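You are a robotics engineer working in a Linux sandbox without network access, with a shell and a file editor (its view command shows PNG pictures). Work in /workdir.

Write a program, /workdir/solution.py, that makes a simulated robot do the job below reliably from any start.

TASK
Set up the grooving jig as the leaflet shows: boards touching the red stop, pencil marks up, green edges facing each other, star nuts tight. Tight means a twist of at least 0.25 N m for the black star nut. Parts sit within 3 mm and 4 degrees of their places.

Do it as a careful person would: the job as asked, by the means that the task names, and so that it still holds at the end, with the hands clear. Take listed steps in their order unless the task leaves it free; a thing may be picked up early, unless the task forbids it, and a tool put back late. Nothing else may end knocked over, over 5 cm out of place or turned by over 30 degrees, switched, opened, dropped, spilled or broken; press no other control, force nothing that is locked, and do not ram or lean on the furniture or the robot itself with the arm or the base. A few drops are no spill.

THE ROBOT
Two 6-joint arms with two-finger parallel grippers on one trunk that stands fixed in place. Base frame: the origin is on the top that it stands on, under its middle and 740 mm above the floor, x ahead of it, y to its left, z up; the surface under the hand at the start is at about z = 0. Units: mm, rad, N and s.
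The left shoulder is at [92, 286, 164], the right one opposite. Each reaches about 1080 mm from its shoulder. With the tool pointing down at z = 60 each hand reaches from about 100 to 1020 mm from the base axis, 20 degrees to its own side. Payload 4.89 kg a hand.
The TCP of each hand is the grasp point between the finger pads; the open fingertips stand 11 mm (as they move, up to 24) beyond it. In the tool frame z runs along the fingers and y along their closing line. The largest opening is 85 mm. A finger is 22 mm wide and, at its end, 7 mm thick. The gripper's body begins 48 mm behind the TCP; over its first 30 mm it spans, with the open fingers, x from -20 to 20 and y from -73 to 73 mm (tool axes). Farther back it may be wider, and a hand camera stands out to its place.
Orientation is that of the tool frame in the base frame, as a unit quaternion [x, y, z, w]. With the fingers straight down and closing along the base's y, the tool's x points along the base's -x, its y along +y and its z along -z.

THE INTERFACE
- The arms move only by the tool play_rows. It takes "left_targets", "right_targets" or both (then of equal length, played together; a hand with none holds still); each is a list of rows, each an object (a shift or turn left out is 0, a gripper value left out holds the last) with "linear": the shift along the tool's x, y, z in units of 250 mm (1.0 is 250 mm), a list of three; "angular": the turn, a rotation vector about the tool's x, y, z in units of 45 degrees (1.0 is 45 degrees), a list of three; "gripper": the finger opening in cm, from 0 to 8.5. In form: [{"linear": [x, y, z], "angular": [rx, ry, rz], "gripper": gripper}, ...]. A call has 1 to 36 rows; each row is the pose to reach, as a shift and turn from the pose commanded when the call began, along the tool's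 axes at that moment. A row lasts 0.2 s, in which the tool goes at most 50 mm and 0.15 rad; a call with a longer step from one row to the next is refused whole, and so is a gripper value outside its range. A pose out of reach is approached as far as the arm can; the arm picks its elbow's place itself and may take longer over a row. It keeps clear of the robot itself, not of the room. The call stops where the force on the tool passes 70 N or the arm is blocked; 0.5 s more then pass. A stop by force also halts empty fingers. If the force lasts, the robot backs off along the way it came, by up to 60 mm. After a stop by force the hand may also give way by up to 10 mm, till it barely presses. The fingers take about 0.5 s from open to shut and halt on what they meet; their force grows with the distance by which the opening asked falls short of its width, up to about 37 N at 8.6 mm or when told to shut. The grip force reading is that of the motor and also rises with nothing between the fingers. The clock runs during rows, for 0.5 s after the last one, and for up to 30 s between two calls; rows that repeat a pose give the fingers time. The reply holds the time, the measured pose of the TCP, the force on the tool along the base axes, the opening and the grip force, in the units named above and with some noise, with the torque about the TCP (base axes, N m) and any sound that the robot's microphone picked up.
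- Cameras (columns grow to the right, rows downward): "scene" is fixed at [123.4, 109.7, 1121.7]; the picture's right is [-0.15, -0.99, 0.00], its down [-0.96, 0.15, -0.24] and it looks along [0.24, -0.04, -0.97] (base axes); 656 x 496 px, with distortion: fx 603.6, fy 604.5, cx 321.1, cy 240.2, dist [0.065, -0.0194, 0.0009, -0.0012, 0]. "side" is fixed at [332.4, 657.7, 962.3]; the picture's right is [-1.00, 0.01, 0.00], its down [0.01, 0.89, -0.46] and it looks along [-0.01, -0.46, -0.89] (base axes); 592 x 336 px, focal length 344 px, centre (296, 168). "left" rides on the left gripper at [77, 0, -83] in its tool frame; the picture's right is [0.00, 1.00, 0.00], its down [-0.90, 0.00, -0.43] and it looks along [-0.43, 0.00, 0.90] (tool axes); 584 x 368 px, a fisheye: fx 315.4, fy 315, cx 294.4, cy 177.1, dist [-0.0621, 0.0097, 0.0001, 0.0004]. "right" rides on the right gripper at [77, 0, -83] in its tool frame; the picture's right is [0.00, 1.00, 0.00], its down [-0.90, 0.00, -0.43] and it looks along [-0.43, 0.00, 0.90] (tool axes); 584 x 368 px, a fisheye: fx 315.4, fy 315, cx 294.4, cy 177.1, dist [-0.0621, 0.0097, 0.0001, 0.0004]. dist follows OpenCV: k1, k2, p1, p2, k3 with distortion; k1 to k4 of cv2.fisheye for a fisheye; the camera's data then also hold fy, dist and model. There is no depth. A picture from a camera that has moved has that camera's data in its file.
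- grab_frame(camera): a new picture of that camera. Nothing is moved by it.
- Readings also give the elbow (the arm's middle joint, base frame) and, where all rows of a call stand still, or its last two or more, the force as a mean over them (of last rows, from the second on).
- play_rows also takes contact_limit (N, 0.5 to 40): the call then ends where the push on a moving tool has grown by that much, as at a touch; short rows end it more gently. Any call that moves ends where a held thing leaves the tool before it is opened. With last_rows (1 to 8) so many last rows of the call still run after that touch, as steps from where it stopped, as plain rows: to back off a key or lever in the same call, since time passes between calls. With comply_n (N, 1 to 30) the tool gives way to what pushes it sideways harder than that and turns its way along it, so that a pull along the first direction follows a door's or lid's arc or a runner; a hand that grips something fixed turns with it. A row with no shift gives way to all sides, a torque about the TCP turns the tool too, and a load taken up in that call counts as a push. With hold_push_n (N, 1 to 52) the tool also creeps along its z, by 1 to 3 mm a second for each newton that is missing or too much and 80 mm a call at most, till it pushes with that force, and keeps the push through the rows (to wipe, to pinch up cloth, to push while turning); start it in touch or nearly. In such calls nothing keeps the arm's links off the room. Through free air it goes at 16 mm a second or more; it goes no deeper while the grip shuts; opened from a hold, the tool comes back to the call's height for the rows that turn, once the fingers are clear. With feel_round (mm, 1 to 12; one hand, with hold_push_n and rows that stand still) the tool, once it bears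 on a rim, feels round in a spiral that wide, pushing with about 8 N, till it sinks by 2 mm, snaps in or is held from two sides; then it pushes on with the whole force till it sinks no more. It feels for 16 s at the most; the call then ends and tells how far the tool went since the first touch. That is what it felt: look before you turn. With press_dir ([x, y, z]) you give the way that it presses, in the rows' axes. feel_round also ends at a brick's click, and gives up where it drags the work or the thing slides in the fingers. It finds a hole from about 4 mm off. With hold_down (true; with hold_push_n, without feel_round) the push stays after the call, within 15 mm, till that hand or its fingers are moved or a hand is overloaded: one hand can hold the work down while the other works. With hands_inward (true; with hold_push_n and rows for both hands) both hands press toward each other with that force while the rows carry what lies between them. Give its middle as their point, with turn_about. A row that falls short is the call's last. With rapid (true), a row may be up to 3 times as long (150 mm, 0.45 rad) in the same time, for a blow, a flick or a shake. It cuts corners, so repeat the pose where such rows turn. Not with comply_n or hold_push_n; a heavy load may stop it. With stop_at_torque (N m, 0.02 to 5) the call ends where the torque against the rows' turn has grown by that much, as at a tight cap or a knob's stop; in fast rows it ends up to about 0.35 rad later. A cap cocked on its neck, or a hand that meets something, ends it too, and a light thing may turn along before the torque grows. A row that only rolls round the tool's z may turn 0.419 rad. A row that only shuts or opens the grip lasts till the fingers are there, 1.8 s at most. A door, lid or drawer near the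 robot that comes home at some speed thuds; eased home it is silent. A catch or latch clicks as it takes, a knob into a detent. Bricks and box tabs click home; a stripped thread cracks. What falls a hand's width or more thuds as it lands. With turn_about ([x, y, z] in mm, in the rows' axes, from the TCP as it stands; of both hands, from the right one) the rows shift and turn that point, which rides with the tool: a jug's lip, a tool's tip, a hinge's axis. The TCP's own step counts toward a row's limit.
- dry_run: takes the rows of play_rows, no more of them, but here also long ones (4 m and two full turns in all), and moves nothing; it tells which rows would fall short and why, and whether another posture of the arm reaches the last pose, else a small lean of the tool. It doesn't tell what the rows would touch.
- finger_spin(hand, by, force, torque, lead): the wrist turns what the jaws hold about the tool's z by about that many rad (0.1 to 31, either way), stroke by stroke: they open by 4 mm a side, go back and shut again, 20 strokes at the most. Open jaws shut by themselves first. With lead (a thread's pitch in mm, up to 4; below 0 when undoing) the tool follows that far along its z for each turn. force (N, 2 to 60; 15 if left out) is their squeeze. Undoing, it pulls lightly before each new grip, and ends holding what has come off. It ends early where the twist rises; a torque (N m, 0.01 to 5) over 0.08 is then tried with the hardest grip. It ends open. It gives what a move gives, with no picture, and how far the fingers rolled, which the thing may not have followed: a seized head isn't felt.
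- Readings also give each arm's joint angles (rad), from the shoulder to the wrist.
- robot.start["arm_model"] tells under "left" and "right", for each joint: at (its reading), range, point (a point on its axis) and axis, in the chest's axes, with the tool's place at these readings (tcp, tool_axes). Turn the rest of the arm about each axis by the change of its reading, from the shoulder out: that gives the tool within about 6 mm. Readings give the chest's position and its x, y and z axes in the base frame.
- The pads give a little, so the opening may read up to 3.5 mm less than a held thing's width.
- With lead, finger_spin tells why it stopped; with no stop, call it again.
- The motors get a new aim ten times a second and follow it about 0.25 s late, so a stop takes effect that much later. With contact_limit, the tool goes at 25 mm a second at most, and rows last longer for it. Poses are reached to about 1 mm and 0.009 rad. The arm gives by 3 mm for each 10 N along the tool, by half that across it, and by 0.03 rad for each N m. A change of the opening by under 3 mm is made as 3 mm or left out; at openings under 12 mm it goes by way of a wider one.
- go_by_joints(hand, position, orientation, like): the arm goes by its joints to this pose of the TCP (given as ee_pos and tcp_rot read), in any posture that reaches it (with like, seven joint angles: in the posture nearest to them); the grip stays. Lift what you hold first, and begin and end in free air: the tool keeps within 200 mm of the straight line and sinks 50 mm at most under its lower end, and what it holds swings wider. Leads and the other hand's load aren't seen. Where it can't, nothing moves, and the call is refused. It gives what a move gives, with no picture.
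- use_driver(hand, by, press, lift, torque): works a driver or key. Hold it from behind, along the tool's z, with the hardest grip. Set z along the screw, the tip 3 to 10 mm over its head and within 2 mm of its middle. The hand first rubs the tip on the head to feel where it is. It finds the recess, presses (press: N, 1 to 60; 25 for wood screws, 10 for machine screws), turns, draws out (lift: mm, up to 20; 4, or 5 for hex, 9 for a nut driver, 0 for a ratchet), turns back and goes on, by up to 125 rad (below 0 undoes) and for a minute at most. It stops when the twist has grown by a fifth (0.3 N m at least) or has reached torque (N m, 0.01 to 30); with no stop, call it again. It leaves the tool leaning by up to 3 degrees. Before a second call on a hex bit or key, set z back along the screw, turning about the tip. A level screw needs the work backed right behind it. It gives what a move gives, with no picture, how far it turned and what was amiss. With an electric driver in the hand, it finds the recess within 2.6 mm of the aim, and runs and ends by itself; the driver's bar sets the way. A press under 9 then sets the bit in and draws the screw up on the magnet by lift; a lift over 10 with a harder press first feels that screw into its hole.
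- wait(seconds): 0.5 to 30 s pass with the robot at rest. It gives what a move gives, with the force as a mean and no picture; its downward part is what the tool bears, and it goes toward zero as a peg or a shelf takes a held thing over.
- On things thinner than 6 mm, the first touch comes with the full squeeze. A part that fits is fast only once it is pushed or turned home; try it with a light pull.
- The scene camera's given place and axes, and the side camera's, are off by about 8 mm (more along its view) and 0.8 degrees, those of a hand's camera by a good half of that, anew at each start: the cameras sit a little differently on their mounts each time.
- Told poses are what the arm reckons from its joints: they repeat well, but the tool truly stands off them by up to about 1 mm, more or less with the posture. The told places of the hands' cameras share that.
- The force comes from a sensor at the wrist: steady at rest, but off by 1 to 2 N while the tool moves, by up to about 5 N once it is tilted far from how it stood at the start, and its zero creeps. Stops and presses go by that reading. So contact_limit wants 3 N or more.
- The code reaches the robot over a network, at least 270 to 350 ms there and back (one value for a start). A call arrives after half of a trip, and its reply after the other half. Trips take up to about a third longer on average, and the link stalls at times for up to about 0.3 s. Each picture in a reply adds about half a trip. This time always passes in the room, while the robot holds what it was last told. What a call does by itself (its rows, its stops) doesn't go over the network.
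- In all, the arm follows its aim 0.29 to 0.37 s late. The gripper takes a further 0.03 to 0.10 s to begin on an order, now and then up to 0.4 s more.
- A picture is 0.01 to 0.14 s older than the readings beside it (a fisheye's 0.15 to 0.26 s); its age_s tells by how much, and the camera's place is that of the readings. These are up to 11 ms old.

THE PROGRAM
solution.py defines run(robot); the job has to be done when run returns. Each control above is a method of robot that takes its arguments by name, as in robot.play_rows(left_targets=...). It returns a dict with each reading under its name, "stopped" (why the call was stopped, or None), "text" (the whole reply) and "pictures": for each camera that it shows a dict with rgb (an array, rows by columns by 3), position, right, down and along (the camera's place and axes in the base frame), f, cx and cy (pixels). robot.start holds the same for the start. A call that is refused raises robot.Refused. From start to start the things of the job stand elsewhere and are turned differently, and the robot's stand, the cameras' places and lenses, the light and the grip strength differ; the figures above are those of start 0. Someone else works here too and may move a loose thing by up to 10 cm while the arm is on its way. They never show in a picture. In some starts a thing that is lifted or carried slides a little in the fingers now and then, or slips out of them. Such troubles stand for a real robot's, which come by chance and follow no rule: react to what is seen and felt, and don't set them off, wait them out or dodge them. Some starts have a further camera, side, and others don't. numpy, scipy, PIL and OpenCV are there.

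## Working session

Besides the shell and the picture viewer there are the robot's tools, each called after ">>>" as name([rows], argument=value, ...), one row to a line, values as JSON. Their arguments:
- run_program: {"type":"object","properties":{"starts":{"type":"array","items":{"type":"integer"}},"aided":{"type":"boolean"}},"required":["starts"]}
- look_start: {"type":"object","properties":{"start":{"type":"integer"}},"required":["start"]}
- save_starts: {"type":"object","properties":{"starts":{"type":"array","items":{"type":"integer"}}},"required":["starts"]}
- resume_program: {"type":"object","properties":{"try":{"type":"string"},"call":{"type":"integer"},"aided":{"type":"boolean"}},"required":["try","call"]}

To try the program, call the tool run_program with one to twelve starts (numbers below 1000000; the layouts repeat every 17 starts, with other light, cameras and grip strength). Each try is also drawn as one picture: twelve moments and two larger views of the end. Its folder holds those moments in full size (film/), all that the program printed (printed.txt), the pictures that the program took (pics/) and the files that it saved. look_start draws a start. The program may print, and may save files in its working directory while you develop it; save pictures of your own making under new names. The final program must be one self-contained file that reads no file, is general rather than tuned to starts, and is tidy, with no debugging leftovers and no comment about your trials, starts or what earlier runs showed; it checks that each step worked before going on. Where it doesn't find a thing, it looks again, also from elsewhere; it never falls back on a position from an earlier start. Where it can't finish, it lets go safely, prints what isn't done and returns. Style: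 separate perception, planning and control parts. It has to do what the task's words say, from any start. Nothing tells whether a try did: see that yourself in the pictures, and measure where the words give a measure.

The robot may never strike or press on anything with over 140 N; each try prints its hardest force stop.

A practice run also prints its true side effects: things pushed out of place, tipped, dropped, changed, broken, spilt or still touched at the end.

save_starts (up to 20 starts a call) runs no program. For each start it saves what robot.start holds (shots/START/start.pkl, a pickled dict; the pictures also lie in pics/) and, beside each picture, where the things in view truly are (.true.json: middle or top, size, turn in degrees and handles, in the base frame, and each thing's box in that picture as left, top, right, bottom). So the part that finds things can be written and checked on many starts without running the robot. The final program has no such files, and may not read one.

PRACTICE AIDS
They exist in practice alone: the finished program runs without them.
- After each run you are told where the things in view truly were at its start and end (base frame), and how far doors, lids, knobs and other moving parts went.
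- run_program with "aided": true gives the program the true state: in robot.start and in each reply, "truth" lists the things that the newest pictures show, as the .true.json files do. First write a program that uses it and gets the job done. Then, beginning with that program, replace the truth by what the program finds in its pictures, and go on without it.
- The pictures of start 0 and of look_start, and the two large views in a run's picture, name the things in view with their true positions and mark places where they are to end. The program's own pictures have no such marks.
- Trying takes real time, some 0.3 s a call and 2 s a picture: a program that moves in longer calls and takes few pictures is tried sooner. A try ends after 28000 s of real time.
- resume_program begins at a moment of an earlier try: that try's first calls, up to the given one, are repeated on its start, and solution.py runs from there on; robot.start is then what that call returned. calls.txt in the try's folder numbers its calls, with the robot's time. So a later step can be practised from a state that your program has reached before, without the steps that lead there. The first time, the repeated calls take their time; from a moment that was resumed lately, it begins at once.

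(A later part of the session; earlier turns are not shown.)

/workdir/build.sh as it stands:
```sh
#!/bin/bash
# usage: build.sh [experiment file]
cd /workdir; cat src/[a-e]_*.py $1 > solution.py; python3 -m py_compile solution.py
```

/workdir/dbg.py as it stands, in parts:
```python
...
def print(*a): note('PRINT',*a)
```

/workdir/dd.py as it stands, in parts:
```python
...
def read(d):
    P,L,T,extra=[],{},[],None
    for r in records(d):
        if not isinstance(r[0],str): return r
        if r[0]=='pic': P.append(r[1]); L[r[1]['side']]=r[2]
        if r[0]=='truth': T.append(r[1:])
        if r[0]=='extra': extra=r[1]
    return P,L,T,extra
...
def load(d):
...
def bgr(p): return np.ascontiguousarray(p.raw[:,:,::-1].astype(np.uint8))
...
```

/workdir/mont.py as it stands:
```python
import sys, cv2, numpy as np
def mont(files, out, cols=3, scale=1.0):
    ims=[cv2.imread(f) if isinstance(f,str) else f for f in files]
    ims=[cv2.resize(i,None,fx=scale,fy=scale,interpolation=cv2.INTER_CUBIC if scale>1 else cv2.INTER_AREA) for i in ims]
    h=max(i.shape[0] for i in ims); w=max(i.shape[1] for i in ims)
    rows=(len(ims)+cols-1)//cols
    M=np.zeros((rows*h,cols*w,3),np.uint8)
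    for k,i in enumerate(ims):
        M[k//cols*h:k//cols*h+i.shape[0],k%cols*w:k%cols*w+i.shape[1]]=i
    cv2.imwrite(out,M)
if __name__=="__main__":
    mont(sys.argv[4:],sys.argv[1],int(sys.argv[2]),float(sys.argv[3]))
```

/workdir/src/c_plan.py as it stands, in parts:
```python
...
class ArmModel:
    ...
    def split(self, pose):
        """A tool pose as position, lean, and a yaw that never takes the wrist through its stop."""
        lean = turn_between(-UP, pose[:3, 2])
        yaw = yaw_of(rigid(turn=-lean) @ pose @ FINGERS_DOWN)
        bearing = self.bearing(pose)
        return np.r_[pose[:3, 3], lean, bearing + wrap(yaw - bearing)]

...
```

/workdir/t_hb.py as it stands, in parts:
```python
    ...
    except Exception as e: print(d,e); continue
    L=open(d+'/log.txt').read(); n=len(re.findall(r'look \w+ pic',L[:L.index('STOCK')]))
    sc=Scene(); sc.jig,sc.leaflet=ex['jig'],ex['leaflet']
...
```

```bash
cd /workdir && sed -n 1,400p src/b_percep.py
```

```text
# ======================================================================================
# Perception
# ======================================================================================

class Lens:
    """A hand's fisheye camera; `correction` is the shift, turn and zoom by which it is off its told place."""

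    def __init__(self, data):
        self.focal = np.array([data["f"], data["fy"]], float)
        self.centre = np.array([data["cx"], data["cy"]], float)
        self.terms = np.array(data["dist"], float)
        self.correction = np.zeros(7)
        self.calibrated = False
        self.table_tint = np.ones(3, np.float32)
        rows, columns = np.indices(data["rgb"].shape[:2])
        self.all_rays = self.rays(np.stack([columns, rows], -1)).astype(np.float32)

    def bend(self, angle):
        square = angle * angle
        k1, k2, k3, k4 = self.terms
        return angle * (1 + square * (k1 + square * (k2 + square * (k3 + square * k4)))) * (1 + self.correction[6])

    def pixels(self, points):
        radius = np.hypot(points[..., 0], points[..., 1]) + 1e-9
        scale = self.bend(np.minimum(np.arctan2(radius, points[..., 2]), 1.6)) / radius
        return self.centre + self.focal * points[..., :2] * scale[..., None]

    def rays(self, pixels):
        plane = (np.asarray(pixels, float) - self.centre) / self.focal
        radius = length(plane) + 1e-9
        angles = np.linspace(0, 1.5, 600)
        angle = np.interp(radius, self.bend(angles), angles)
        return np.concatenate([plane * (np.sin(angle) / radius)[..., None], np.cos(angle)[..., None]], -1)


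class Picture:
    """A hand camera's picture, its colours taken relative to the grey table."""

    def __init__(self, data, lens, tool, gap, arm_balls):
        self.lens, self.tool, self.gap, self.arm_balls = lens, tool, gap, arm_balls
        self.told = np.eye(4)
        self.told[:3] = np.array([data["right"], data["down"], data["along"], data["position"]], float).T
        self.told[:3, :3] = Rotation.from_matrix(self.told[:3, :3]).as_matrix()
        self.raw = np.asarray(data["rgb"], np.float32)
        self.masks = {}

    @property
    def pose(self):
        return self.told @ rigid(self.lens.correction[:3], self.lens.correction[3:6])

    @property
    def eye(self):
        return self.pose[:3, 3]

    @cached_property
    def rgb(self):
        return cv2.GaussianBlur(self.raw, (0, 0), 0.6) / self.lens.table_tint

    def project(self, points):
        return self.lens.pixels(carry(inverse(self.pose), points))

    def rays(self, pixels):
        return self.lens.rays(pixels) @ self.pose[:3, :3].T

    def on_level(self, pixels, height):
        rays = self.rays(pixels)
        return self.eye + rays * ((height - self.eye[2]) / np.minimum(rays[..., 2], -1e-3))[..., None]

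    def covered_by(self, frame, blocks, margin):
        """1 at the pixels that these boxes, given in `frame`, cover."""
        camera = inverse(frame) @ self.pose
        pace = 1 / (self.lens.all_rays[::2, ::2] @ camera[:3, :3].T.astype(np.float32) + np.float32(1e-7))
        covered = np.zeros(pace.shape[:2], bool)
        for low, high in (np.asarray(blocks) - camera[:3, 3]).astype(np.float32):
            enter = [np.minimum(low[k] * pace[..., k], high[k] * pace[..., k]) for k in range(3)]
            leave = [np.maximum(low[k] * pace[..., k], high[k] * pace[..., k]) for k in range(3)]
            covered |= np.maximum(np.maximum.reduce(enter), 0) < np.minimum.reduce(leave)
        return cv2.dilate(cv2.resize(covered.astype(np.uint8), self.raw.shape[1::-1]), disc(margin))

    @property
    def clear(self):
        return self.clear_to(np.inf)

    def clear_to(self, depth):
        """1 where neither the robot nor the lens's rim hides the view as far as `depth`."""
        margin = 3 if self.lens.calibrated else 18
        balls = self.arm_balls[length(self.arm_balls[:, :3] - self.eye) < np.hypot(depth, self.arm_balls[:, 3])]
        key = (margin, len(balls))
        if key not in self.masks:
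            rays = self.lens.all_rays[::4, ::4] @ self.pose[:3, :3].T
            offsets, radii = balls[:, :3] - self.eye, balls[:, 3]
            arms = (rays @ unit(offsets).T > np.sqrt(np.maximum(1 - (radii / length(offsets)) ** 2, 0.3))).any(2)
            hidden = cv2.dilate(cv2.resize(arms.astype(np.uint8), self.raw.shape[1::-1]), disc(4))
            hidden |= self.covered_by(self.tool, hand_blocks(self.gap), margin) | (self.lens.all_rays[..., 2] < 0.5)
            self.masks[key] = np.pad(1 - hidden[2:-2, 2:-2], 2).astype(np.float32)
        return self.masks[key]

    def sees(self, points):
        return sample(self.clear, self.project(points)) > 0.99


def disc(radius):
    return cv2.getStructuringElement(cv2.MORPH_ELLIPSE, (2 * radius + 1, 2 * radius + 1))


def sample(image, pixels, outside=0.0):
    """The image's values at these pixels, of any shape."""
    flat = np.asarray(pixels, np.float32).reshape(-1, 2)
    count = len(flat)
    grid = np.pad(flat, ((0, -count % 1024 if count else 1024), (0, 0))).reshape(-1, 1024, 2)
    values = cv2.remap(image, grid, None, cv2.INTER_LINEAR, borderValue=(outside,) * 4)
    return values.reshape((-1,) + image.shape[2:])[:count].reshape(np.shape(pixels)[:-1] + image.shape[2:])


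# ---------------------------------------------------------------------------- colours

# 100 x the logarithms of red / green and of green / blue, with the table at zero.
HUES = {"grey": (0, 0), "plywood": (15, 30), "maple": (10, 18), "walnut": (30, 20), "beech": (26, 42),
        "green": (-52, 46), "red": (93, 30), "brass": (30, 105)}
HUE_SPREADS = {"grey": 7, "plywood": 7, "maple": 6, "walnut": 9, "beech": 8, "green": 25, "red": 25, "brass": 28}


def hue_of(rgb):
    logs = 100 * np.log(np.maximum(rgb, 0) + 2)
    return logs[..., :2] - logs[..., 1:]


def likeness(rgb, material):
    """From 0 to 1: how well these colours go with the material."""
    return np.exp(-0.5 * ((hue_of(rgb) - HUES[material]) ** 2).sum(-1) / HUE_SPREADS[material] ** 2)


def learn_table_tint(pictures):
    """Finds the colour of the table, the commonest near-grey one, for the lens of these pictures."""
    grid = np.mgrid[100:560:6, -600:600:6, 0:1].reshape(3, -1).T
    hues = np.concatenate([hue_of(sample(cv2.blur(picture.raw, (5, 5)), picture.project(grid[picture.sees(grid)])))
                           for picture in pictures])
    counts, reds, blues = np.histogram2d(*hues.T, bins=40, range=((-20, 20), (-20, 20)))
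    red, blue = np.unravel_index(ndimage.gaussian_filter(counts, 1.5).argmax(), counts.shape)
    red, blue = np.median(hues[length(hues - (reds[red], blues[blue])) < 5], 0)
    pictures[0].lens.table_tint = np.exp(np.array([red, 0, -blue]) / 100).astype(np.float32)


# ---------------------------------------------------------------------------- edges

@dataclass
class Edges:
    """Points on a thing's edges, in its own frame, with the material on their inner side."""
    points: np.ndarray
    along: np.ndarray
    outward: np.ndarray
    material: str
    solid_below: bool = False    # the edge of a top face, with a side face under it

    def only(self, chosen):
        solid_below = np.resize(self.solid_below, chosen.shape)[chosen]
        return Edges(self.points[chosen], self.along[chosen], self.outward[chosen], self.material, solid_below)


def outline_edges(corners, height, material, spacing=5.0):
    """The edges of a level face whose corners run anticlockwise."""
    corners = np.c_[np.asarray(corners, float), np.full(len(corners), height)]
    points, along = [], []
    for start, end in zip(corners, np.roll(corners, -1, 0)):
        span = length(end - start)
        places = np.linspace(2, span - 2, max(int(span / spacing), 2))
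        points.append(start + places[:, None] * (end - start) / span)
        along.append(np.tile((end - start) / span, (len(places), 1)))
    along = np.concatenate(along)
    return Edges(np.concatenate(points), along, np.cross(along, UP), material, True)


def circle_edges(centres, radius, material, hole=False, count=16):
    radial = np.tile(heading(np.arange(count) * 2 * np.pi / count), (len(centres), 1))
    points = np.repeat(np.asarray(centres, float), count, 0) + radius * radial
    return Edges(points, np.cross(UP, radial), -radial if hole else radial, material)


def rectangle(low_x, high_x, half_width):
    return [(low_x, -half_width), (high_x, -half_width), (high_x, half_width), (low_x, half_width)]


@dataclass
class Sighting:
    """Edge points that were found in a picture."""
    picture: Picture
    points: np.ndarray
    pixels: np.ndarray
    normals: np.ndarray
    weights: np.ndarray
    sought: int

    def misses(self, pose):
        return ((self.picture.project(carry(pose, self.points)) - self.pixels) * self.normals).sum(1)


def seek_edges(picture, pose, edges, reach, hidden=None):
    """Looks across each edge, `reach` pixels either way, for the step that the material ends at."""
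    points, rotation = carry(pose, edges.points), pose[:3, :3]
    pixels = picture.project(points)
    along = unit(picture.project(points + 0.5 * edges.along @ rotation.T) - pixels)
    normals = along[:, ::-1] * (1, -1)
    outward = edges.outward @ rotation.T
    normals *= np.sign(((picture.project(points + 0.5 * outward) - pixels) * normals).sum(1))[:, None]
    clear = picture.clear if hidden is None else picture.clear * (1 - hidden)
    seen = (sample(clear, pixels) > 0.99) & (sample(clear, pixels + 2 * normals) > 0.99)
    points, pixels, along, normals, outward = (a[seen] for a in (points, pixels, along, normals, outward))

    steps = np.arange(-round(2 * reach) - 5, round(2 * reach) + 6) / 2
    line = pixels[:, None] + steps[:, None] * normals[:, None]
    profile = sum(sample(picture.rgb, line + side * along[:, None]) for side in (-1, 0, 1)) / 3
    slope, inner, outer = profile[:, 6:-4] - profile[:, 4:-6], profile[:, :-10], profile[:, 10:]
    steps, line = steps[5:-5], line[:, 5:-5]
    strength = edge_strength(slope, inner, outer, edges.material)
    shows_side = ((unit(picture.eye - points) * outward).sum(1) > 0.1) & np.resize(edges.solid_below, seen.shape)[seen]
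    strength[shows_side] = np.maximum(-slope[shows_side].mean(2), 0)
    peak = np.zeros_like(strength, bool)
    peak[:, 1:-1] = (strength[:, 1:-1] >= strength[:, :-2]) & (strength[:, 1:-1] > strength[:, 2:])
    contrast = strength / (np.maximum(inner, outer).mean(2) + 20)
    score = peak * np.minimum(contrast / 0.12, 1 + contrast) * likeness(inner, edges.material) * sample(clear, line)
    best = (score * np.exp(-0.5 * (steps / reach) ** 2)).argmax(1).clip(1, len(steps) - 2)
    rows = np.arange(len(best))
    before, top, after = (strength[rows, best + k] for k in (-1, 0, 1))
    offsets = steps[best] + 0.25 * np.clip((after - before) / (2 * top - before - after + 1e-6), -1, 1)
    found = score[rows, best] > 0.12
    return Sighting(picture, edges.points[seen][found], (pixels + offsets[:, None] * normals)[found], normals[found],
                    np.minimum(score[rows, best], 1)[found], int(seen.sum()))


def edge_strength(slope, inner, outer, material):
    if material == "grey":
        return np.maximum(slope[..., 0] - slope[..., 2], 0)
    return length(slope + 1.5 * (slope - slope.mean(-1, keepdims=True))) / np.sqrt(3)


def solve_robustly(sightings, place, start, spreads, scale):
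    """Gauss-Newton on the edges' misses; `place` turns the unknowns into a pose, `spreads` hold them near `start`."""
    weights = np.concatenate([sighting.weights for sighting in sightings])

    def misses(values):
        pose = place(values)
        return np.concatenate([sighting.misses(pose) for sighting in sightings])

    values, centre = (np.array(v, float) for v in start)
    nudges = np.diag(spreads) * 1e-3
    here = misses(values)
    slopes = np.stack([(misses(values + nudge) - here) * 1e3 for nudge in nudges], 1)
    step = np.zeros(len(values))
    for width in (3, 2, 1.4, 1, 1, 1):
        trust = weights / (1 + ((here + slopes @ step) / (width * scale)) ** 2) ** 2 / max(scale, 0.7) ** 2
        step = np.linalg.solve((slopes.T * trust) @ slopes + np.eye(len(values)),
                               (centre - values) / spreads - (slopes.T * trust) @ here)
    values += step * spreads
    return values, misses(values)


# ---------------------------------------------------------------------------- the jig

def stud_edges(eye, foot):
    """The outlines of the studs as seen from `eye`, above the height `foot` to which they are covered."""
    radius, top = STUD_RADIUS - 0.2, STUD_HEIGHT - 1.3
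    points, along, outward = [], [], []
    for stud in STUDS:
        away = unit((stud - eye) * (1, 1, 0))
        side = np.cross(UP, away)
        if length((stud - eye)[:2]) / (eye[2] - top) * (top - foot) > 4:
            for sign, height in itertools.product((-1, 1), np.arange(foot + 2, top - 1, 4)):
                points.append(stud + sign * radius * side + height * UP)
                along.append(UP)
                outward.append(sign * side)
        for angle in np.linspace(-1.3, 1.3, 7):
            radial = np.cos(angle) * away + np.sin(angle) * side
            for direction, height in ((radial, top), (-radial, 0.0))[:1 if foot else 2]:
                points.append(stud + radius * direction + height * UP)
                along.append(np.cross(UP, direction))
                outward.append(direction)
    return Edges(np.array(points), np.array(along), np.array(outward), "grey")


JIG_EDGES = [outline_edges(rectangle(*JIG_ENDS, JIG_HALF[1]), 0, "plywood"),
             outline_edges(rectangle(STOP_FACE, STOP_BACK, STOP_HALF - 0.2), STOP_HEIGHT, "red"),
             circle_edges(SCREWS, 3.6, "grey")]


def calibrate(pictures, jig):
    """Fits the lens's correction and the jig's pose to pictures of the bare jig, the first of them from high up.

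    Returns the jig's pose and the share of its edges that lie where they then should."""
    lens = pictures[0].lens

    def place(values):
        lens.correction = values[4:]
        return level(*values[:4])

    centre = np.r_[jig[:2, 3], JIG_TOP, yaw_of(jig), np.zeros(7)]
    spreads = np.array([15, 15, 0.15, 0.05, 5, 5, 9, 0.008, 0.008, 0.008, 0.003])
    values, count = centre, len(pictures)
    for used, reach in ((1, 25), (1, 10), (2, 25), (count, 16), (count, 8), (count, 4), (count, 2.5), (count, 2.5)):
        jig, lens.calibrated = place(values), reach < 5
        sightings = []
        for picture in pictures[:used]:
            model = JIG_EDGES + [stud_edges(carry(inverse(jig), picture.eye), 0)] if reach <= 8 else JIG_EDGES[:2]
            sightings += [seek_edges(picture, jig, edges, reach) for edges in model]
        values, misses = solve_robustly(sightings, place, (values, centre), spreads, max(reach / 4, 0.5))
    return place(values), (abs(misses) < 1).sum() / max(sum(sighting.sought for sighting in sightings), 1)


# ---------------------------------------------------------------------------- searching the table

class Mosaic:
    """Pictures laid on one level of the table, for finding shapes by their material."""

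    def __init__(self, pictures, height, centre=(330, 0), half=(430, 800), cell=3.0):
        self.pictures, self.cell = pictures, cell
        xs, ys = (np.arange(middle - span, middle + span, cell) for middle, span in zip(centre, half))
        self.points = np.stack(np.meshgrid(xs, ys, [height], indexing="ij"), -1)[:, :, 0]

    def blend(self, measure):
        """The mean of `measure` over the pictures, the steepest views counting most."""
        total, weights = np.zeros((2, *self.points.shape[:2]), np.float32)
        for picture in self.pictures:
            steepness = unit(picture.eye - self.points)[..., 2]
            for patch in ndimage.find_objects((steepness > 0.5).astype(np.uint8)):
                pixels = picture.project(self.points[patch])
                weight = sample(picture.clear, pixels) * (steepness[patch] > 0.5) * steepness[patch] ** 6
                total[patch] += measure(sample(picture.rgb, pixels), weight > 0) * weight
                weights[patch] += weight
        return total / (weights + 1e-6)

    def evidence(self, material):
        """+1 where the material shows, -1 where another does, 0 where nothing is seen."""
        measure = {"paper": paper_likeness}.get(material, lambda rgb, seen: np.minimum(2 * likeness(rgb, material), 1))
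        return self.blend(lambda rgb, seen: 2 * measure(rgb, seen) - 1).astype(np.float32)

    def match(self, patches, yaws):
        """The best score and yaw at each cell, for a shape made of (material, test on x and y, weight) patches."""
        reach = np.arange(-80, 81) * self.cell
        offsets = np.stack(np.meshgrid(reach, reach, [0], indexing="ij"), -1)[:, :, 0]
        evidence = {material: self.evidence(material) for material in {patch[0] for patch in patches}}
        best, best_yaw = np.full(self.points.shape[:2], -np.inf), np.zeros(self.points.shape[:2])
        for yaw in yaws:
            local = carry(level(yaw=-yaw), offsets)
            kernels = dict.fromkeys(evidence, 0)
            for material, test, weight in patches:
                inside = test(local[..., 0], local[..., 1])
                kernels[material] = kernels[material] + weight * inside / inside.sum()
            score = sum(cv2.filter2D(evidence[material], -1, kernel.astype(np.float32), borderType=cv2.BORDER_CONSTANT)
                        for material, kernel in kernels.items())
            best_yaw[score > best] = yaw
            best = np.maximum(best, score)
        return best, best_yaw

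    def peaks(self, scores, least, apart, count):
        """The cells with the highest scores, best first."""
        scores, cells = scores.copy(), []
        while len(cells) < count and scores.max() > least:
            cells.append(np.unravel_index(scores.argmax(), scores.shape))
            scores[apart(cells[-1])] = -np.inf
        return cells

    def find(self, patches, half, period, least, count, step=np.radians(4), around=0.0):
        """The poses at which a shape of about this half length and width lies."""
        scores, yaws = self.match(patches, around + np.arange(-period / 2, period / 2, step))

        def pose(cell):
            return level(*self.points[cell], yaws[cell])

        def apart(cell):
            return (abs(carry(inverse(pose(cell)), self.points)[..., :2]) < np.multiply(half, 1.7)).all(-1)

        return [pose(cell) for cell in self.peaks(scores, least, apart, count)]


def box_test(half_length, half_width, middle=(0, 0)):
    return lambda x, y: (abs(x - middle[0]) <= half_length) & (abs(y - middle[1]) <= half_width)


def slab_patches(material, half_length, half_width):
    """A rectangle of the material with none of it along its sides or beyond its ends."""
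    return [(material, box_test(half_length, half_width), 0.6),
            (material, lambda x, y: (abs(x) <= half_length) & (abs(abs(y) - half_width - 8) <= 4), -0.25),
            (material, lambda x, y: (abs(y) <= half_width) & (abs(abs(x) - half_length - 8) <= 6), -0.15)]


def table_brightness(rgb, seen):
    """How bright the grey table is in these colours, or would be, judged by the wood."""
    brightness = rgb.mean(-1)
    values = np.r_[brightness[seen & (likeness(rgb, "grey") > 0.5)],
                   brightness[seen & (likeness(rgb, "plywood") > 0.5)] / 1.31]
    return np.percentile(values, 60) if len(values) else 128.0


def paper_likeness(rgb, seen):
    pale = length(hue_of(rgb) - (2, 5)) < 9
    return pale * np.clip((rgb.mean(-1) / table_brightness(rgb, seen) - 1.05) / 0.15, 0, 1)


def find_jig(pictures):
```

```bash
cd /workdir && python3 - <<E
from dd import *
import re
for r in '021_start96 024_start96 021_start89 024_start89 019_start84 024_start84'.split():
    P,L,T,ex=read('runs/'+r)
    Lg=open('runs/'+r+'/log.txt').read(); n=len(re.findall(r'look \w+ pic',Lg[:Lg.index('STOCK')]))
    print(r,n,ex['jig'][:3,3])
    for k,l in L.items(): print('  ',k,l['correction'][:3],l['correction'][3:]*1000,l['tint'])
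pics,T,ex=load('021_start96'); p2,_,_=load('024_start96')
cv2.imwrite('v/a.png',np.hstack([bgr(pics[4]),bgr(p2[4])]))
E
```

```text
021_start96 16 [329.88  79.86  18.16]
   right [-2.16 -2.23  5.84] [-3.55  4.91  2.12  2.37] [0.91 1.   1.05]
   left [ 4.21 -2.14 -5.51] [ 1.04  8.17 -1.14  1.06] [0.9  1.   1.05]
024_start96 16 [329.82  79.77  18.33]
   right [0. 0. 0.] [0. 0. 0. 0.] [0.91 1.   1.05]
   left [ 4.04 -2.14 -5.49] [ 0.98  8.13 -1.59  1.33] [0.9  1.   1.05]
021_start89 16 [ 329.94 -120.25   17.92]
   right [-0.56  1.73  5.85] [ 6.4  -1.19 -3.62  0.65] [0.93 1.   1.11]
   left [-1.74  1.28 -3.89] [-4.46 -1.87 -0.66  1.1 ] [0.97 1.   1.09]
024_start89 16 [ 329.88 -120.35   17.98]
   right [0. 0. 0.] [0. 0. 0. 0.] [0.93 1.   1.11]
   left [-1.76  1.19 -4.09] [-4.47 -1.17 -3.27  1.43] [0.97 1.   1.09]
019_start84 16 [329.85 -20.31  18.23]
   right [ 5.37  5.03 -3.46] [-2.92  3.38 -7.37  1.93] [0.96 1.   1.  ]
   left [ 0.89  0.05 -0.15] [ 2.19 -0.51  3.66  2.89] [0.95 1.   1.02]
024_start84 16 [329.86 -20.35  18.29]
   right [ 5.64  5.04 -3.23] [-2.67  1.81 -4.87  1.35] [0.96 1.   1.  ]
   left [0. 0. 0.] [0. 0. 0. 0.] [0.95 1.   1.02]
```

```bash
cd /workdir && sed -n 400,510p src/b_percep.py; sed -n 538,560p src/b_percep.py
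```

```text
def find_jig(pictures):
    middle = np.mean(JIG_ENDS)
    stop = ("red", box_test((STOP_BACK - STOP_FACE) / 2, STOP_HALF, ((STOP_FACE + STOP_BACK) / 2 - middle, 0)), 0.4)
    found = Mosaic(pictures, JIG_TOP, cell=4).find(slab_patches("plywood", *JIG_HALF) + [stop], JIG_HALF, 2 * np.pi, 0.75, 1)
    return found[0] @ level(x=-middle) if found else None


def find_leaflet(pictures, jig):
    """The middle of the leaflet's lower edge; its x points away from the robot."""
    half = LEAFLET_WIDTH / 2
    patches = [("paper", box_test(8, half, (10, 0)), 0.4), ("paper", box_test(8, half, (-10, 0)), -0.4),
               ("paper", lambda x, y: (abs(x - 10) <= 8) & (abs(abs(y) - half - 14) <= 10), -0.2)]
    mosaic = Mosaic(pictures, 0.0, jig[:2, 3] + (260, 0), (150, 520))
    found = mosaic.find(patches, (50, half), np.radians(24), 0.3, 1, np.radians(1))
    return found[0] if found else None


# ---------------------------------------------------------------------------- flat parts

def flat_edges(kind, flush):
    """The edges that run along the part, and those that tell how far along it lies; no side shows of a `flush` part."""
    half, side = kind.length / 2, kind.width / 2
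    corners = rectangle(-half, half, side)
    if kind is BOARD:
        corners = [(-half, -21), (-144.2, -19), (-144.2, -side), (144.2, -side), (144.2, -19), (half, -21)]
        corners += [(x, -y) for x, y in corners[::-1]]
    if kind is RAIL:
        corners[:2] = [(x, y + GREEN_BAND) for x, y in corners[:2]]
    outline = outline_edges(corners, 0, kind.material, 4)
    outline.solid_below = outline.outward[:, 1] > -0.5 if kind is RAIL else not flush
    lengthwise = abs(outline.along[:, 0]) > 0.7
    model = [outline.only(lengthwise), outline.only(~lengthwise)]
    if kind.hole_offset:
        centres = [(-kind.hole_offset, 0, 0), (kind.hole_offset, 0, 0)]
        model.append(circle_edges(centres, HOLE_RADIUS, kind.material, hole=True, count=24))
    return model


def fit_flat(kind, pictures, guess, spreads, reaches, covers=(), flush=False):
    """Moves `guess` till the part's edges lie on those in the pictures, where the parts in `covers` don't hide them.

    `spreads` tell how far it may shift along and turn about its own axes.
    Returns the pose and the share of its edges that were found there."""
    def place(values):
        return guess @ rigid(values[:3], values[3:])

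    model, values = flat_edges(kind, flush), np.zeros(6)
    hidden = [cover_of(picture, covers) for picture in pictures]
    for reach in reaches:
        groups = [[seek_edges(picture, place(values), edges, reach, cover) for picture, cover in zip(pictures, hidden)]
                  for edges in model]
        values, _ = solve_robustly(sum(groups, []), place, (values, np.zeros(6)), np.array(spreads), max(reach / 4, 0.5))
    pose = place(values)
    counts = np.array([np.sum([((abs(one.misses(pose)) < 1.2).sum(), one.sought) for one in group], 0) for group in groups])
    weights = np.minimum(counts[:, 1], 8) * (2, 1, 1)[:len(counts)]
    shares = counts[:, 0] / np.maximum(counts[:, 1], 1)
    lengthwise = max(shares[1:]) if counts[1, 1] >= 8 else 1.0
    return pose, min(weights @ shares / max(weights.sum(), 16), 0.2 + 1.5 * lengthwise)


def mark_contrast(kind, pictures, pose):
    """Above zero if the part lies the way round that `pose` says, below if the other way; zero if that can't be seen."""
    material, spots = kind.mark
    sides = []
    for turn in (0, np.pi):
        points = carry(pose @ level(yaw=turn), spots)
        total = weights = 0.0
        for picture in pictures:
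            pixels = picture.project(points)
            weight = sample(picture.clear, pixels) * unit(picture.eye - points)[:, 2] ** 4 / length(picture.eye - points) ** 2
            colours = sample(picture.rgb, pixels)
            shows = likeness(colours, material)
            if material == kind.material:
                beside = np.maximum(*(sample(picture.rgb, picture.project(points + side * pose[:3, 1])).mean(-1) for side in (-10, 10)))
                shows = np.clip((colours.mean(-1) / (beside + 1) - 0.6) / 0.3, 0, 1)
            total, weights = total + (weight * shows).sum(), weights + weight.sum()
        sides.append(total / weights if weights > 0 else 0.5)
    return sides[0] - sides[1]


def pencil_marks_show(picture, board):
    """Whether darker bands cross the top of the board at their even spacing."""
    along = np.arange(-4 * PENCIL_SPACING, 4 * PENCIL_SPACING)
    pixels = picture.project(carry(board, np.stack(np.meshgrid(along, np.arange(-18, 19, 3), [0]), -1)[:, :, 0]))
    colours = sample(picture.rgb, pixels)
    wood = (likeness(colours, "maple") > 0.05).mean(0) > 0.9
    brightness = np.log(colours.mean((0, 2)) + 1)
    dips = (ndimage.median_filter(brightness, 21) - brightness).reshape(8, -1)
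    folded = (dips * wood.reshape(8, -1)).sum(0) / np.maximum(wood.reshape(8, -1).sum(0), 1)
    return ndimage.uniform_filter1d(folded, 5, mode="wrap").max() > 0.02


def right_way_round(kind, pictures, pose):
    return pose @ level(yaw=np.pi) if kind.mark and mark_contrast(kind, pictures, pose) < 0 else pose


def fit_lying(kind, pictures, guess):
    """Fits a flat part that lies on the table or, failing that, on top of something."""
    flat = level(*guess[:2, 3], kind.thickness, yaw_of(guess))
    fits = [fit_flat(kind, pictures, flat, (10, 10, 1e-3, 1e-5, 1e-5, 0.06), (10, 5, 2.5, 2.5))]
    if fits[0][1] < 0.7:
        starts = [guess] + [shifted(flat, rise * UP) @ rigid(turn=(0, slope / kind.length, 0)) for rise, slope in
                            ((18, 0), (34, 0), (50, 0), (14, 28), (14, -28), (28, 56), (28, -56), (42, 36), (42, -36))]
        for start in starts:
            pose, share = fit_flat(kind, pictures, start, (15, 15, 10, 0.15, 0.1, 0.08), (24, 12, 6, 3, 2.5))
            fits.append((pose, share - 0.05))
    return max(fits, key=lambda fit: fit[1])


def find_flat(kind, pictures, count, height, **region):
    """Up to `count` parts of this kind with their tops near `height`: (pose, how well it shows) pairs."""
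def cover_of(picture, parts, margin=3):
    """True at the pixels that these parts hide."""
    masks = [picture.covered_by(part.pose, [part.kind.block], margin) for part in parts]
    return np.any(masks, 0) if masks else np.zeros(picture.raw.shape[:2], bool)


def fit_jig(picture, guess, parts):
    """The jig's pose in one picture, with these parts in or over it."""
    stack = [part.pose[2, 3] - guess[2, 3] for part in parts if part.placed and part.kind.hole_offset]
    foot = max(stack, default=0)
    hidden = cover_of(picture, parts)
    over_studs = cover_of(picture, [part for part in parts if not part.placed or part.kind is NUT])
    pose, values = guess, np.zeros(6)
    for reach in (5, 2.5, 2.5):
        sightings = [seek_edges(picture, pose, edges, reach, hidden) for edges in JIG_EDGES]
        sightings.append(seek_edges(picture, pose, stud_edges(carry(inverse(pose), picture.eye), foot), reach, over_studs))
        values, _ = solve_robustly(sightings, lambda v: guess @ rigid(v[:3], v[3:]), (values, np.zeros(6)),
                                   np.array((1, 1, 0.5, 0.001, 0.001, 0.004)), max(reach / 4, 0.5))
        pose = guess @ rigid(values[:3], values[3:])
    return pose
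```

```bash
cd /workdir && cat expf.py rs.py && ./build.sh "dbg.py expf.py"
```

```text
def run(robot):
    import builtins,resource
    try: Job(robot).do()
    except Exception: note(_tb.format_exc()); builtins.print(_tb.format_exc()[-500:])
    note('PRINT cpu %d s, %d MB'%(_tm.process_time(),resource.getrusage(0).ru_maxrss//1024))
import sys,glob,re
for d in sorted(glob.glob('/workdir/runs/%s_start*'%sys.argv[1])):
    try: L=open(d+'/log.txt').read().split('\n')
    except Exception: print(d,'no log'); continue
    t=[l for l in L if re.match(r'  #\d+ t',l)]
    print('==',d.split('/')[-1],int(d.split('start')[-1])%17,t[-1].split()[:2] if t else '')
    n=''
    for l in L:
        m=re.match(r'  (#\d+)',l)
        if m: n=m.group(1)
        if l.startswith('PRINT') or 'Traceback' in l or 'REFUSED' in l or 'sound' in l: print('  ',n,l[:170])
```

>>> run_program(starts=[120,121,128,129,130,132,133], aided=true)

```text
start 120: the program ran to its end; ended at 1993 s after 621 calls; force stops 0; side effects: none; picture: runs/025_start120/film.png
truly, at the start (base frame, mm): penciled maple board middle [358.0, 136.0, 8.0], turned -5.0 degrees; walnut fence strip middle [269.0, 339.0, 8.0], turned -3.0 degrees; green-edged guide rail middle [391.0, -412.0, 6.0], turned -85.0 degrees; penciled maple board middle [371.0, 223.0, 8.0], turned 0.0 degrees; walnut fence strip middle [284.0, -341.0, 8.0], turned 0.0 degrees; green-edged guide rail middle [186.0, -538.0, 6.0], turned 101.0 degrees; wide washer middle [504.0, -59.0, 18.0], turned -86.0 degrees; wide washer middle [507.0, -103.0, 18.0], turned -86.0 degrees; wide washer middle [510.0, -147.0, 18.0], turned -86.0 degrees; wide washer middle [513.0, -191.0, 18.0], turned -86.0 degrees; black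 star nut middle [554.0, 44.0, 19.0], turned 87.0 degrees; black star nut middle [456.0, -99.0, 15.0], turned 34.0 degrees; black star nut middle [525.0, -406.0, 13.0], turned -177.0 degrees; black star nut middle [239.0, -408.0, 13.0], turned 90.0 degrees; grooving jig leaflet middle [672.0, -117.0, 133.0], turned -91.0 degrees; hardware board middle [508.0, -125.0, 9.0], turned -86.0 degrees
truly, at the end (base frame, mm): penciled maple board middle [304.0, -120.0, 26.0], turned -90.0 degrees; walnut fence strip middle [401.0, -120.0, 26.0], turned -90.0 degrees; green-edged guide rail middle [330.0, -58.0, 40.0], turned 90.0 degrees; penciled maple board middle [357.0, -120.0, 26.0], turned -90.0 degrees; walnut fence strip middle [259.0, -120.0, 26.0], turned -90.0 degrees; green-edged guide rail middle [331.0, -183.0, 40.0], turned -90.0 degrees; wide washer middle [259.0, -57.0, 47.0], turned -155.0 degrees; wide washer middle [402.0, -57.0, 47.0], turned -157.0 degrees; wide washer middle [259.0, -182.0, 47.0], turned -158.0 degrees; wide washer middle [401.0, -183.0, 47.0], turned -8.0 degrees; black star nut middle [401.0, -183.0, 60.0], turned -90.0 degrees; black star nut middle [401.0, -58.0, 60.0], turned 176.0 degrees; black star nut middle [259.0, -58.0, 60.0], turned -6.0 degrees; black star nut middle [259.0, -183.0, 60.0], turned -62.0 degrees; pointed walnut brace middle [283.0, 727.0, 15.0], turned 0.0 degrees; pointed walnut brace middle [283.0, 760.0, 15.0], turned 0.0 degrees

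start 121: the program ran to its end; ended at 1735 s after 506 calls; force stops 0; side effects: none; picture: runs/025_start121/film.png
truly, at the start (base frame, mm): penciled maple board middle [375.0, 235.0, 8.0], turned 0.0 degrees; walnut fence strip middle [292.0, 477.0, 8.0], turned 42.0 degrees; green-edged guide rail middle [366.0, -343.0, 6.0], turned 99.0 degrees; penciled maple board middle [455.0, 321.0, 8.0], turned -7.0 degrees; walnut fence strip middle [330.0, -258.0, 8.0], turned 1.0 degrees; green-edged guide rail middle [327.0, -486.0, 6.0], turned -125.0 degrees; wide washer middle [495.0, 46.0, 18.0], turned -90.0 degrees; wide washer middle [495.0, 2.0, 18.0], turned -90.0 degrees; wide washer middle [495.0, -42.0, 18.0], turned -90.0 degrees; wide washer middle [495.0, -86.0, 18.0], turned -90.0 degrees; black star nut middle [507.0, 172.0, 22.0], turned 169.0 degrees; black star nut middle [495.0, 94.0, 22.0], turned -90.0 degrees; black star nut middle [561.0, -284.0, 13.0], turned 69.0 degrees; black star nut middle [453.0, -192.0, 15.0], turned 169.0 degrees; grooving jig leaflet middle [671.0, 12.0, 133.0], turned -92.0 degrees; hardware board middle [495.0, -20.0, 9.0], turned -90.0 degrees
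truly, at the end (base frame, mm): penciled maple board middle [304.0, -20.0, 26.0], turned -90.0 degrees; walnut fence strip middle [401.0, -20.0, 26.0], turned 90.0 degrees; green-edged guide rail middle [329.0, 42.0, 40.0], turned 90.0 degrees; penciled maple board middle [356.0, -20.0, 26.0], turned -90.0 degrees; walnut fence strip middle [259.0, -21.0, 26.0], turned 90.0 degrees; green-edged guide rail middle [330.0, -83.0, 40.0], turned -90.0 degrees; wide washer middle [402.0, -82.0, 47.0], turned 180.0 degrees; wide washer middle [258.0, 42.0, 47.0], turned 169.0 degrees; wide washer middle [401.0, 42.0, 47.0], turned 170.0 degrees; wide washer middle [258.0, -83.0, 47.0], turned -98.0 degrees; black star nut middle [259.0, 42.0, 60.0], turned 71.0 degrees; black star nut middle [401.0, -83.0, 60.0], turned 27.0 degrees; black star nut middle [259.0, -83.0, 60.0], turned -2.0 degrees; black star nut middle [401.0, 42.0, 60.0], turned 25.0 degrees; pointed walnut brace middle [387.0, 827.0, 15.0], turned 0.0 degrees; pointed walnut brace middle [283.0, 860.0, 15.0], turned 0.0 degrees

start 128: the program ran to its end; ended at 2046 s after 640 calls; force stops 0; side effects: none; picture: runs/025_start128/film.png
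truly, at the start (base frame, mm): penciled maple board middle [260.0, 242.0, 8.0], turned -1.0 degrees; walnut fence strip middle [286.0, 492.0, 8.0], turned 5.0 degrees; green-edged guide rail middle [250.0, -351.0, 6.0], turned 95.0 degrees; penciled maple board middle [309.0, 358.0, 8.0], turned -1.0 degrees; walnut fence strip middle [158.0, -237.0, 8.0], turned -10.0 degrees; green-edged guide rail middle [321.0, -438.0, 6.0], turned 82.0 degrees; wide washer middle [395.0, 46.0, 18.0], turned -90.0 degrees; wide washer middle [395.0, 2.0, 18.0], turned -90.0 degrees; wide washer middle [395.0, -42.0, 18.0], turned -90.0 degrees; wide washer middle [395.0, -86.0, 18.0], turned -90.0 degrees; black star nut middle [358.0, 172.0, 13.0], turned 13.0 degrees; black star nut middle [395.0, 94.0, 22.0], turned -90.0 degrees; black star nut middle [400.0, -308.0, 13.0], turned -10.0 degrees; black star nut middle [432.0, -140.0, 15.0], turned 57.0 degrees; grooving jig leaflet middle [570.0, -33.0, 133.0], turned -92.0 degrees; hardware board middle [395.0, -20.0, 9.0], turned -90.0 degrees
truly, at the end (base frame, mm): penciled maple board middle [204.0, -20.0, 26.0], turned -90.0 degrees; walnut fence strip middle [158.0, -20.0, 26.0], turned 90.0 degrees; green-edged guide rail middle [230.0, -83.0, 40.0], turned -90.0 degrees; penciled maple board middle [256.0, -20.0, 26.0], turned -90.0 degrees; walnut fence strip middle [301.0, -20.0, 26.0], turned -90.0 degrees; green-edged guide rail middle [230.0, 43.0, 40.0], turned 90.0 degrees; wide washer middle [301.0, -82.0, 47.0], turned 9.0 degrees; wide washer middle [159.0, 42.0, 47.0], turned -97.0 degrees; wide washer middle [301.0, 43.0, 47.0], turned -81.0 degrees; wide washer middle [159.0, -82.0, 47.0],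 turned -85.0 degrees; black star nut middle [159.0, 42.0, 60.0], turned 178.0 degrees; black star nut middle [301.0, 42.0, 60.0], turned 58.0 degrees; black star nut middle [159.0, -83.0, 60.0], turned 147.0 degrees; black star nut middle [301.0, -83.0, 60.0], turned -60.0 degrees; pointed walnut brace middle [287.0, 827.0, 15.0], turned 0.0 degrees; pointed walnut brace middle [287.0, 860.0, 15.0], turned 0.0 degrees

start 129: the program ran to its end; ended at 1746 s after 579 calls; force stops 0; side effects: none; picture: runs/025_start129/film.png
truly, at the start (base frame, mm): penciled maple board middle [414.0, 225.0, 8.0], turned 1.0 degrees; walnut fence strip middle [343.0, 499.0, 8.0], turned 82.0 degrees; green-edged guide rail middle [325.0, -320.0, 6.0], turned 90.0 degrees; penciled maple board middle [369.0, 309.0, 8.0], turned 0.0 degrees; walnut fence strip middle [320.0, -256.0, 8.0], turned 2.0 degrees; green-edged guide rail middle [278.0, -447.0, 6.0], turned -89.0 degrees; wide washer middle [507.0, -22.0, 18.0], turned -86.0 degrees; wide washer middle [510.0, -66.0, 18.0], turned -86.0 degrees; wide washer middle [513.0, -110.0, 18.0], turned -86.0 degrees; wide washer middle [516.0, -154.0, 18.0], turned -86.0 degrees; black star nut middle [523.0, 86.0, 22.0], turned -7.0 degrees; black star nut middle [504.0, 26.0, 22.0], turned -86.0 degrees; black star nut middle [532.0, -335.0, 13.0], turned 85.0 degrees; black star nut middle [191.0, -370.0, 13.0], turned -153.0 degrees; grooving jig leaflet middle [669.0, -48.0, 133.0], turned -89.0 degrees; hardware board middle [511.0, -88.0, 9.0], turned -86.0 degrees
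truly, at the end (base frame, mm): penciled maple board middle [304.0, -20.0, 26.0], turned -90.0 degrees; walnut fence strip middle [401.0, -21.0, 26.0], turned 90.0 degrees; green-edged guide rail middle [330.0, 42.0, 40.0], turned 90.0 degrees; penciled maple board middle [356.0, -20.0, 26.0], turned -90.0 degrees; walnut fence strip middle [258.0, -20.0, 26.0], turned 90.0 degrees; green-edged guide rail middle [330.0, -82.0, 40.0], turned -90.0 degrees; wide washer middle [401.0, -83.0, 47.0], turned -23.0 degrees; black star nut middle [259.0, 42.0, 60.0], turned 178.0 degrees; black star nut middle [401.0, 42.0, 60.0], turned 81.0 degrees; black star nut middle [259.0, -83.0, 60.0], turned -36.0 degrees; black star nut middle [401.0, -83.0, 60.0], turned -30.0 degrees; pointed walnut brace middle [283.0, 827.0, 15.0], turned 0.0 degrees; pointed walnut brace middle [387.0, 827.0, 15.0], turned 0.0 degrees; pointed walnut brace middle [283.0, 860.0, 15.0], turned 0.0 degrees; pointed walnut brace middle [387.0, 860.0, 15.0], turned 0.0 degrees; short lattice bar middle [335.0, 905.0, 15.0], turned 0.0 degrees

start 130: the program ran to its end; ended at 2447 s after 753 calls; force stops 0; side effects: none; picture: runs/025_start130/film.png
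truly, at the start (base frame, mm): penciled maple board middle [406.0, 347.0, 8.0], turned 0.0 degrees; walnut fence strip middle [198.0, 596.0, 8.0], turned -4.0 degrees; green-edged guide rail middle [353.0, -226.0, 6.0], turned 84.0 degrees; penciled maple board middle [314.0, 433.0, 8.0], turned 6.0 degrees; walnut fence strip middle [296.0, -150.0, 8.0], turned 2.0 degrees; green-edged guide rail middle [313.0, -337.0, 6.0], turned -89.0 degrees; wide washer middle [508.0, 156.0, 18.0], turned -92.0 degrees; wide washer middle [507.0, 112.0, 18.0], turned -92.0 degrees; wide washer middle [505.0, 68.0, 18.0], turned -92.0 degrees; wide washer middle [503.0, 24.0, 18.0], turned -92.0 degrees; black star nut middle [513.0, 268.0, 22.0], turned -92.0 degrees; black star nut middle [510.0, 204.0, 22.0], turned -92.0 degrees; black star nut middle [501.0, -24.0, 22.0], turned -92.0 degrees; black star nut middle [508.0, -167.0, 13.0], turned -10.0 degrees; grooving jig leaflet middle [663.0, -54.0, 133.0], turned -91.0 degrees; hardware board middle [506.0, 90.0, 9.0], turned -92.0 degrees
truly, at the end (base frame, mm): penciled maple board middle [304.0, 80.0, 26.0], turned -90.0 degrees; walnut fence strip middle [402.0, 80.0, 26.0], turned 90.0 degrees; green-edged guide rail middle [330.0, 142.0, 40.0], turned 90.0 degrees; penciled maple board middle [356.0, 80.0, 26.0], turned -90.0 degrees; walnut fence strip middle [258.0, 80.0, 26.0], turned 90.0 degrees; green-edged guide rail middle [331.0, 17.0, 40.0], turned -90.0 degrees; wide washer middle [401.0, 17.0, 47.0], turned -170.0 degrees; wide washer middle [259.0, 142.0, 47.0], turned 10.0 degrees; wide washer middle [401.0, 142.0, 47.0], turned 8.0 degrees; wide washer middle [258.0, 17.0, 47.0], turned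 4.0 degrees; black star nut middle [259.0, 142.0, 60.0], turned -174.0 degrees; black star nut middle [401.0, 142.0, 60.0], turned -95.0 degrees; black star nut middle [259.0, 17.0, 60.0], turned 124.0 degrees; black star nut middle [401.0, 17.0, 60.0], turned -124.0 degrees; pointed walnut brace middle [387.0, 927.0, 15.0], turned 0.0 degrees

start 132: the program ran to its end; ended at 1887 s after 616 calls; force stops 0; side effects: none; picture: runs/025_start132/film.png
truly, at the start (base frame, mm): penciled maple board middle [342.0, 366.0, 8.0], turned 0.0 degrees; walnut fence strip middle [272.0, 601.0, 8.0], turned -17.0 degrees; green-edged guide rail middle [325.0, -220.0, 6.0], turned 90.0 degrees; penciled maple board middle [379.0, 453.0, 8.0], turned -178.0 degrees; walnut fence strip middle [248.0, -151.0, 8.0], turned -9.0 degrees; green-edged guide rail middle [209.0, -311.0, 6.0], turned 93.0 degrees; wide washer middle [509.0, 107.0, 18.0], turned -89.0 degrees; wide washer middle [510.0, 63.0, 18.0], turned -89.0 degrees; wide washer middle [510.0, 19.0, 18.0], turned -89.0 degrees; wide washer middle [510.0, -25.0, 18.0], turned -89.0 degrees; black star nut middle [456.0, 275.0, 13.0], turned -162.0 degrees; black star nut middle [509.0, 155.0, 22.0], turned -89.0 degrees; black star nut middle [500.0, -214.0, 13.0], turned 84.0 degrees; black star nut middle [411.0, -318.0, 13.0], turned 83.0 degrees; grooving jig leaflet middle [650.0, 14.0, 133.0], turned -90.0 degrees; hardware board middle [510.0, 41.0, 9.0], turned -89.0 degrees
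truly, at the end (base frame, mm): penciled maple board middle [304.0, 80.0, 26.0], turned -90.0 degrees; walnut fence strip middle [402.0, 80.0, 26.0], turned -90.0 degrees; green-edged guide rail middle [331.0, 143.0, 40.0], turned 90.0 degrees; penciled maple board middle [356.0, 80.0, 26.0], turned -90.0 degrees; walnut fence strip middle [258.0, 80.0, 26.0], turned -90.0 degrees; green-edged guide rail middle [330.0, 18.0, 40.0], turned -90.0 degrees; wide washer middle [401.0, 17.0, 47.0], turned -67.0 degrees; wide washer middle [259.0, 17.0, 47.0], turned -68.0 degrees; black star nut middle [259.0, 142.0, 60.0], turned 160.0 degrees; black star nut middle [401.0, 142.0, 60.0], turned 166.0 degrees; black star nut middle [259.0, 17.0, 60.0], turned -48.0 degrees; black star nut middle [401.0, 17.0, 60.0], turned -70.0 degrees; pointed walnut brace middle [283.0, 927.0, 15.0], turned 0.0 degrees; pointed walnut brace middle [387.0, 927.0, 15.0], turned 0.0 degrees

start 133: the program ran to its end; ended at 1912 s after 625 calls; force stops 1, the hardest at 70 N; side effects: none; picture: runs/025_start133/film.png
truly, at the start (base frame, mm): penciled maple board middle [299.0, 386.0, 8.0], turned -1.0 degrees; walnut fence strip middle [330.0, 602.0, 8.0], turned -41.0 degrees; green-edged guide rail middle [378.0, -199.0, 6.0], turned 94.0 degrees; penciled maple board middle [325.0, 469.0, 8.0], turned 0.0 degrees; walnut fence strip middle [280.0, -106.0, 8.0], turned 3.0 degrees; green-edged guide rail middle [99.0, -266.0, 6.0], turned 27.0 degrees; wide washer middle [444.0, 199.0, 18.0], turned -90.0 degrees; wide washer middle [444.0, 155.0, 18.0], turned -90.0 degrees; wide washer middle [444.0, 111.0, 18.0], turned -90.0 degrees; wide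 washer middle [444.0, 67.0, 18.0], turned -90.0 degrees; black star nut middle [499.0, 176.0, 13.0], turned 91.0 degrees; black star nut middle [444.0, 247.0, 22.0], turned -90.0 degrees; black star nut middle [519.0, -152.0, 13.0], turned 154.0 degrees; black star nut middle [362.0, -288.0, 13.0], turned 149.0 degrees; grooving jig leaflet middle [629.0, 130.0, 133.0], turned -90.0 degrees; hardware board middle [444.0, 133.0, 9.0], turned -90.0 degrees
truly, at the end (base frame, mm): penciled maple board middle [306.0, 130.0, 26.0], turned -90.0 degrees; walnut fence strip middle [351.0, 131.0, 26.0], turned -90.0 degrees; green-edged guide rail middle [280.0, 192.0, 40.0], turned 90.0 degrees; penciled maple board middle [254.0, 130.0, 26.0], turned -90.0 degrees; walnut fence strip middle [209.0, 130.0, 26.0], turned 90.0 degrees; green-edged guide rail middle [280.0, 68.0, 40.0], turned -90.0 degrees; wide washer middle [351.0, 68.0, 47.0], turned -24.0 degrees; wide washer middle [351.0, 193.0, 47.0], turned -80.0 degrees; black star nut middle [209.0, 192.0, 60.0], turned -161.0 degrees; black star nut middle [351.0, 192.0, 60.0], turned 50.0 degrees; black star nut middle [209.0, 67.0, 60.0], turned -45.0 degrees; black star nut middle [351.0, 67.0, 60.0], turned -131.0 degrees
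```

```bash
cd /workdir; python3 rs.py 025; grep -h "leant" runs/025*/log.txt | cut -c1-200 | head
```

```text
== 025_start120 1 ['#621', 't1993.0']
   #571 PRINT star nut 4: the star nut sits askew in the fingers
   #621 PRINT The jig is set up.
   #621 PRINT cpu 102 s, 308 MB
== 025_start121 2 ['#506', 't1734.4']
   #71 PRINT board 2: the board is not where it was
   #506 PRINT The jig is set up.
   #506 PRINT cpu 101 s, 309 MB
== 025_start128 9 ['#640', 't2045.9']
   #43 PRINT board 1: the board is not where it was
   #99 PRINT board 2: stopped in row 4 (left hand): the held thing left the tool; the commanded pose is now the measured one
   #301 PRINT guide rail 2: stopped in row 6 (right hand): the held thing left the tool; the commanded pose is now the measured one
   #329 PRINT guide rail 2: stopped in row 6 (right hand): the held thing left the tool; the commanded pose is now the measured one
   #640 PRINT The jig is set up.
   #640 PRINT cpu 198 s, 303 MB
== 025_start129 10 ['#579', 't1745.7']
   #526 PRINT star nut 4: stopped in row 6 (right hand): the held thing left the tool; the commanded pose is now the measured one
   #579 PRINT The jig is set up.
   #579 PRINT cpu 98 s, 309 MB
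== 025_start130 11 ['#753', 't2446.9']
   #73 PRINT board 2: stopped in row 10 (left hand): the held thing left the tool; the commanded pose is now the measured one
   #98 PRINT board 2: the board is not where it was
   #128 PRINT board 2: the board is not where it was
   #154 PRINT board 2: the board is not where it was
   #182 PRINT board 2: the board is not where it was
   #229 PRINT board 2: something is in the way of the board
   #269 PRINT board 2: stopped in row 2 (left hand): the held thing left the tool; the commanded pose is now the measured one
   #673 PRINT star nut 3: stopped in row 6 (right hand): the held thing left the tool; the commanded pose is now the measured one
   #753 PRINT The jig is set up.
   #753 PRINT cpu 338 s, 310 MB
== 025_start132 13 ['#616', 't1886.5']
   #401 PRINT star nut 1: the star nut sits askew in the fingers
   #432 PRINT star nut 1: the star nut is not where it was
   #529 PRINT star nut 3: the star nut sits askew in the fingers
   #616 PRINT The jig is set up.
   #616 PRINT cpu 131 s, 312 MB
== 025_start133 14 ['#625', 't1911.4']
   #238 PRINT guide rail 2: the guide rail has slipped
   #500 PRINT star nut 3: the star nut sits askew in the fingers
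   #573 PRINT star nut 4: the star nut sits askew in the fingers
   #625 PRINT The jig is set up.
   #625 PRINT cpu 142 s, 313 MB
```

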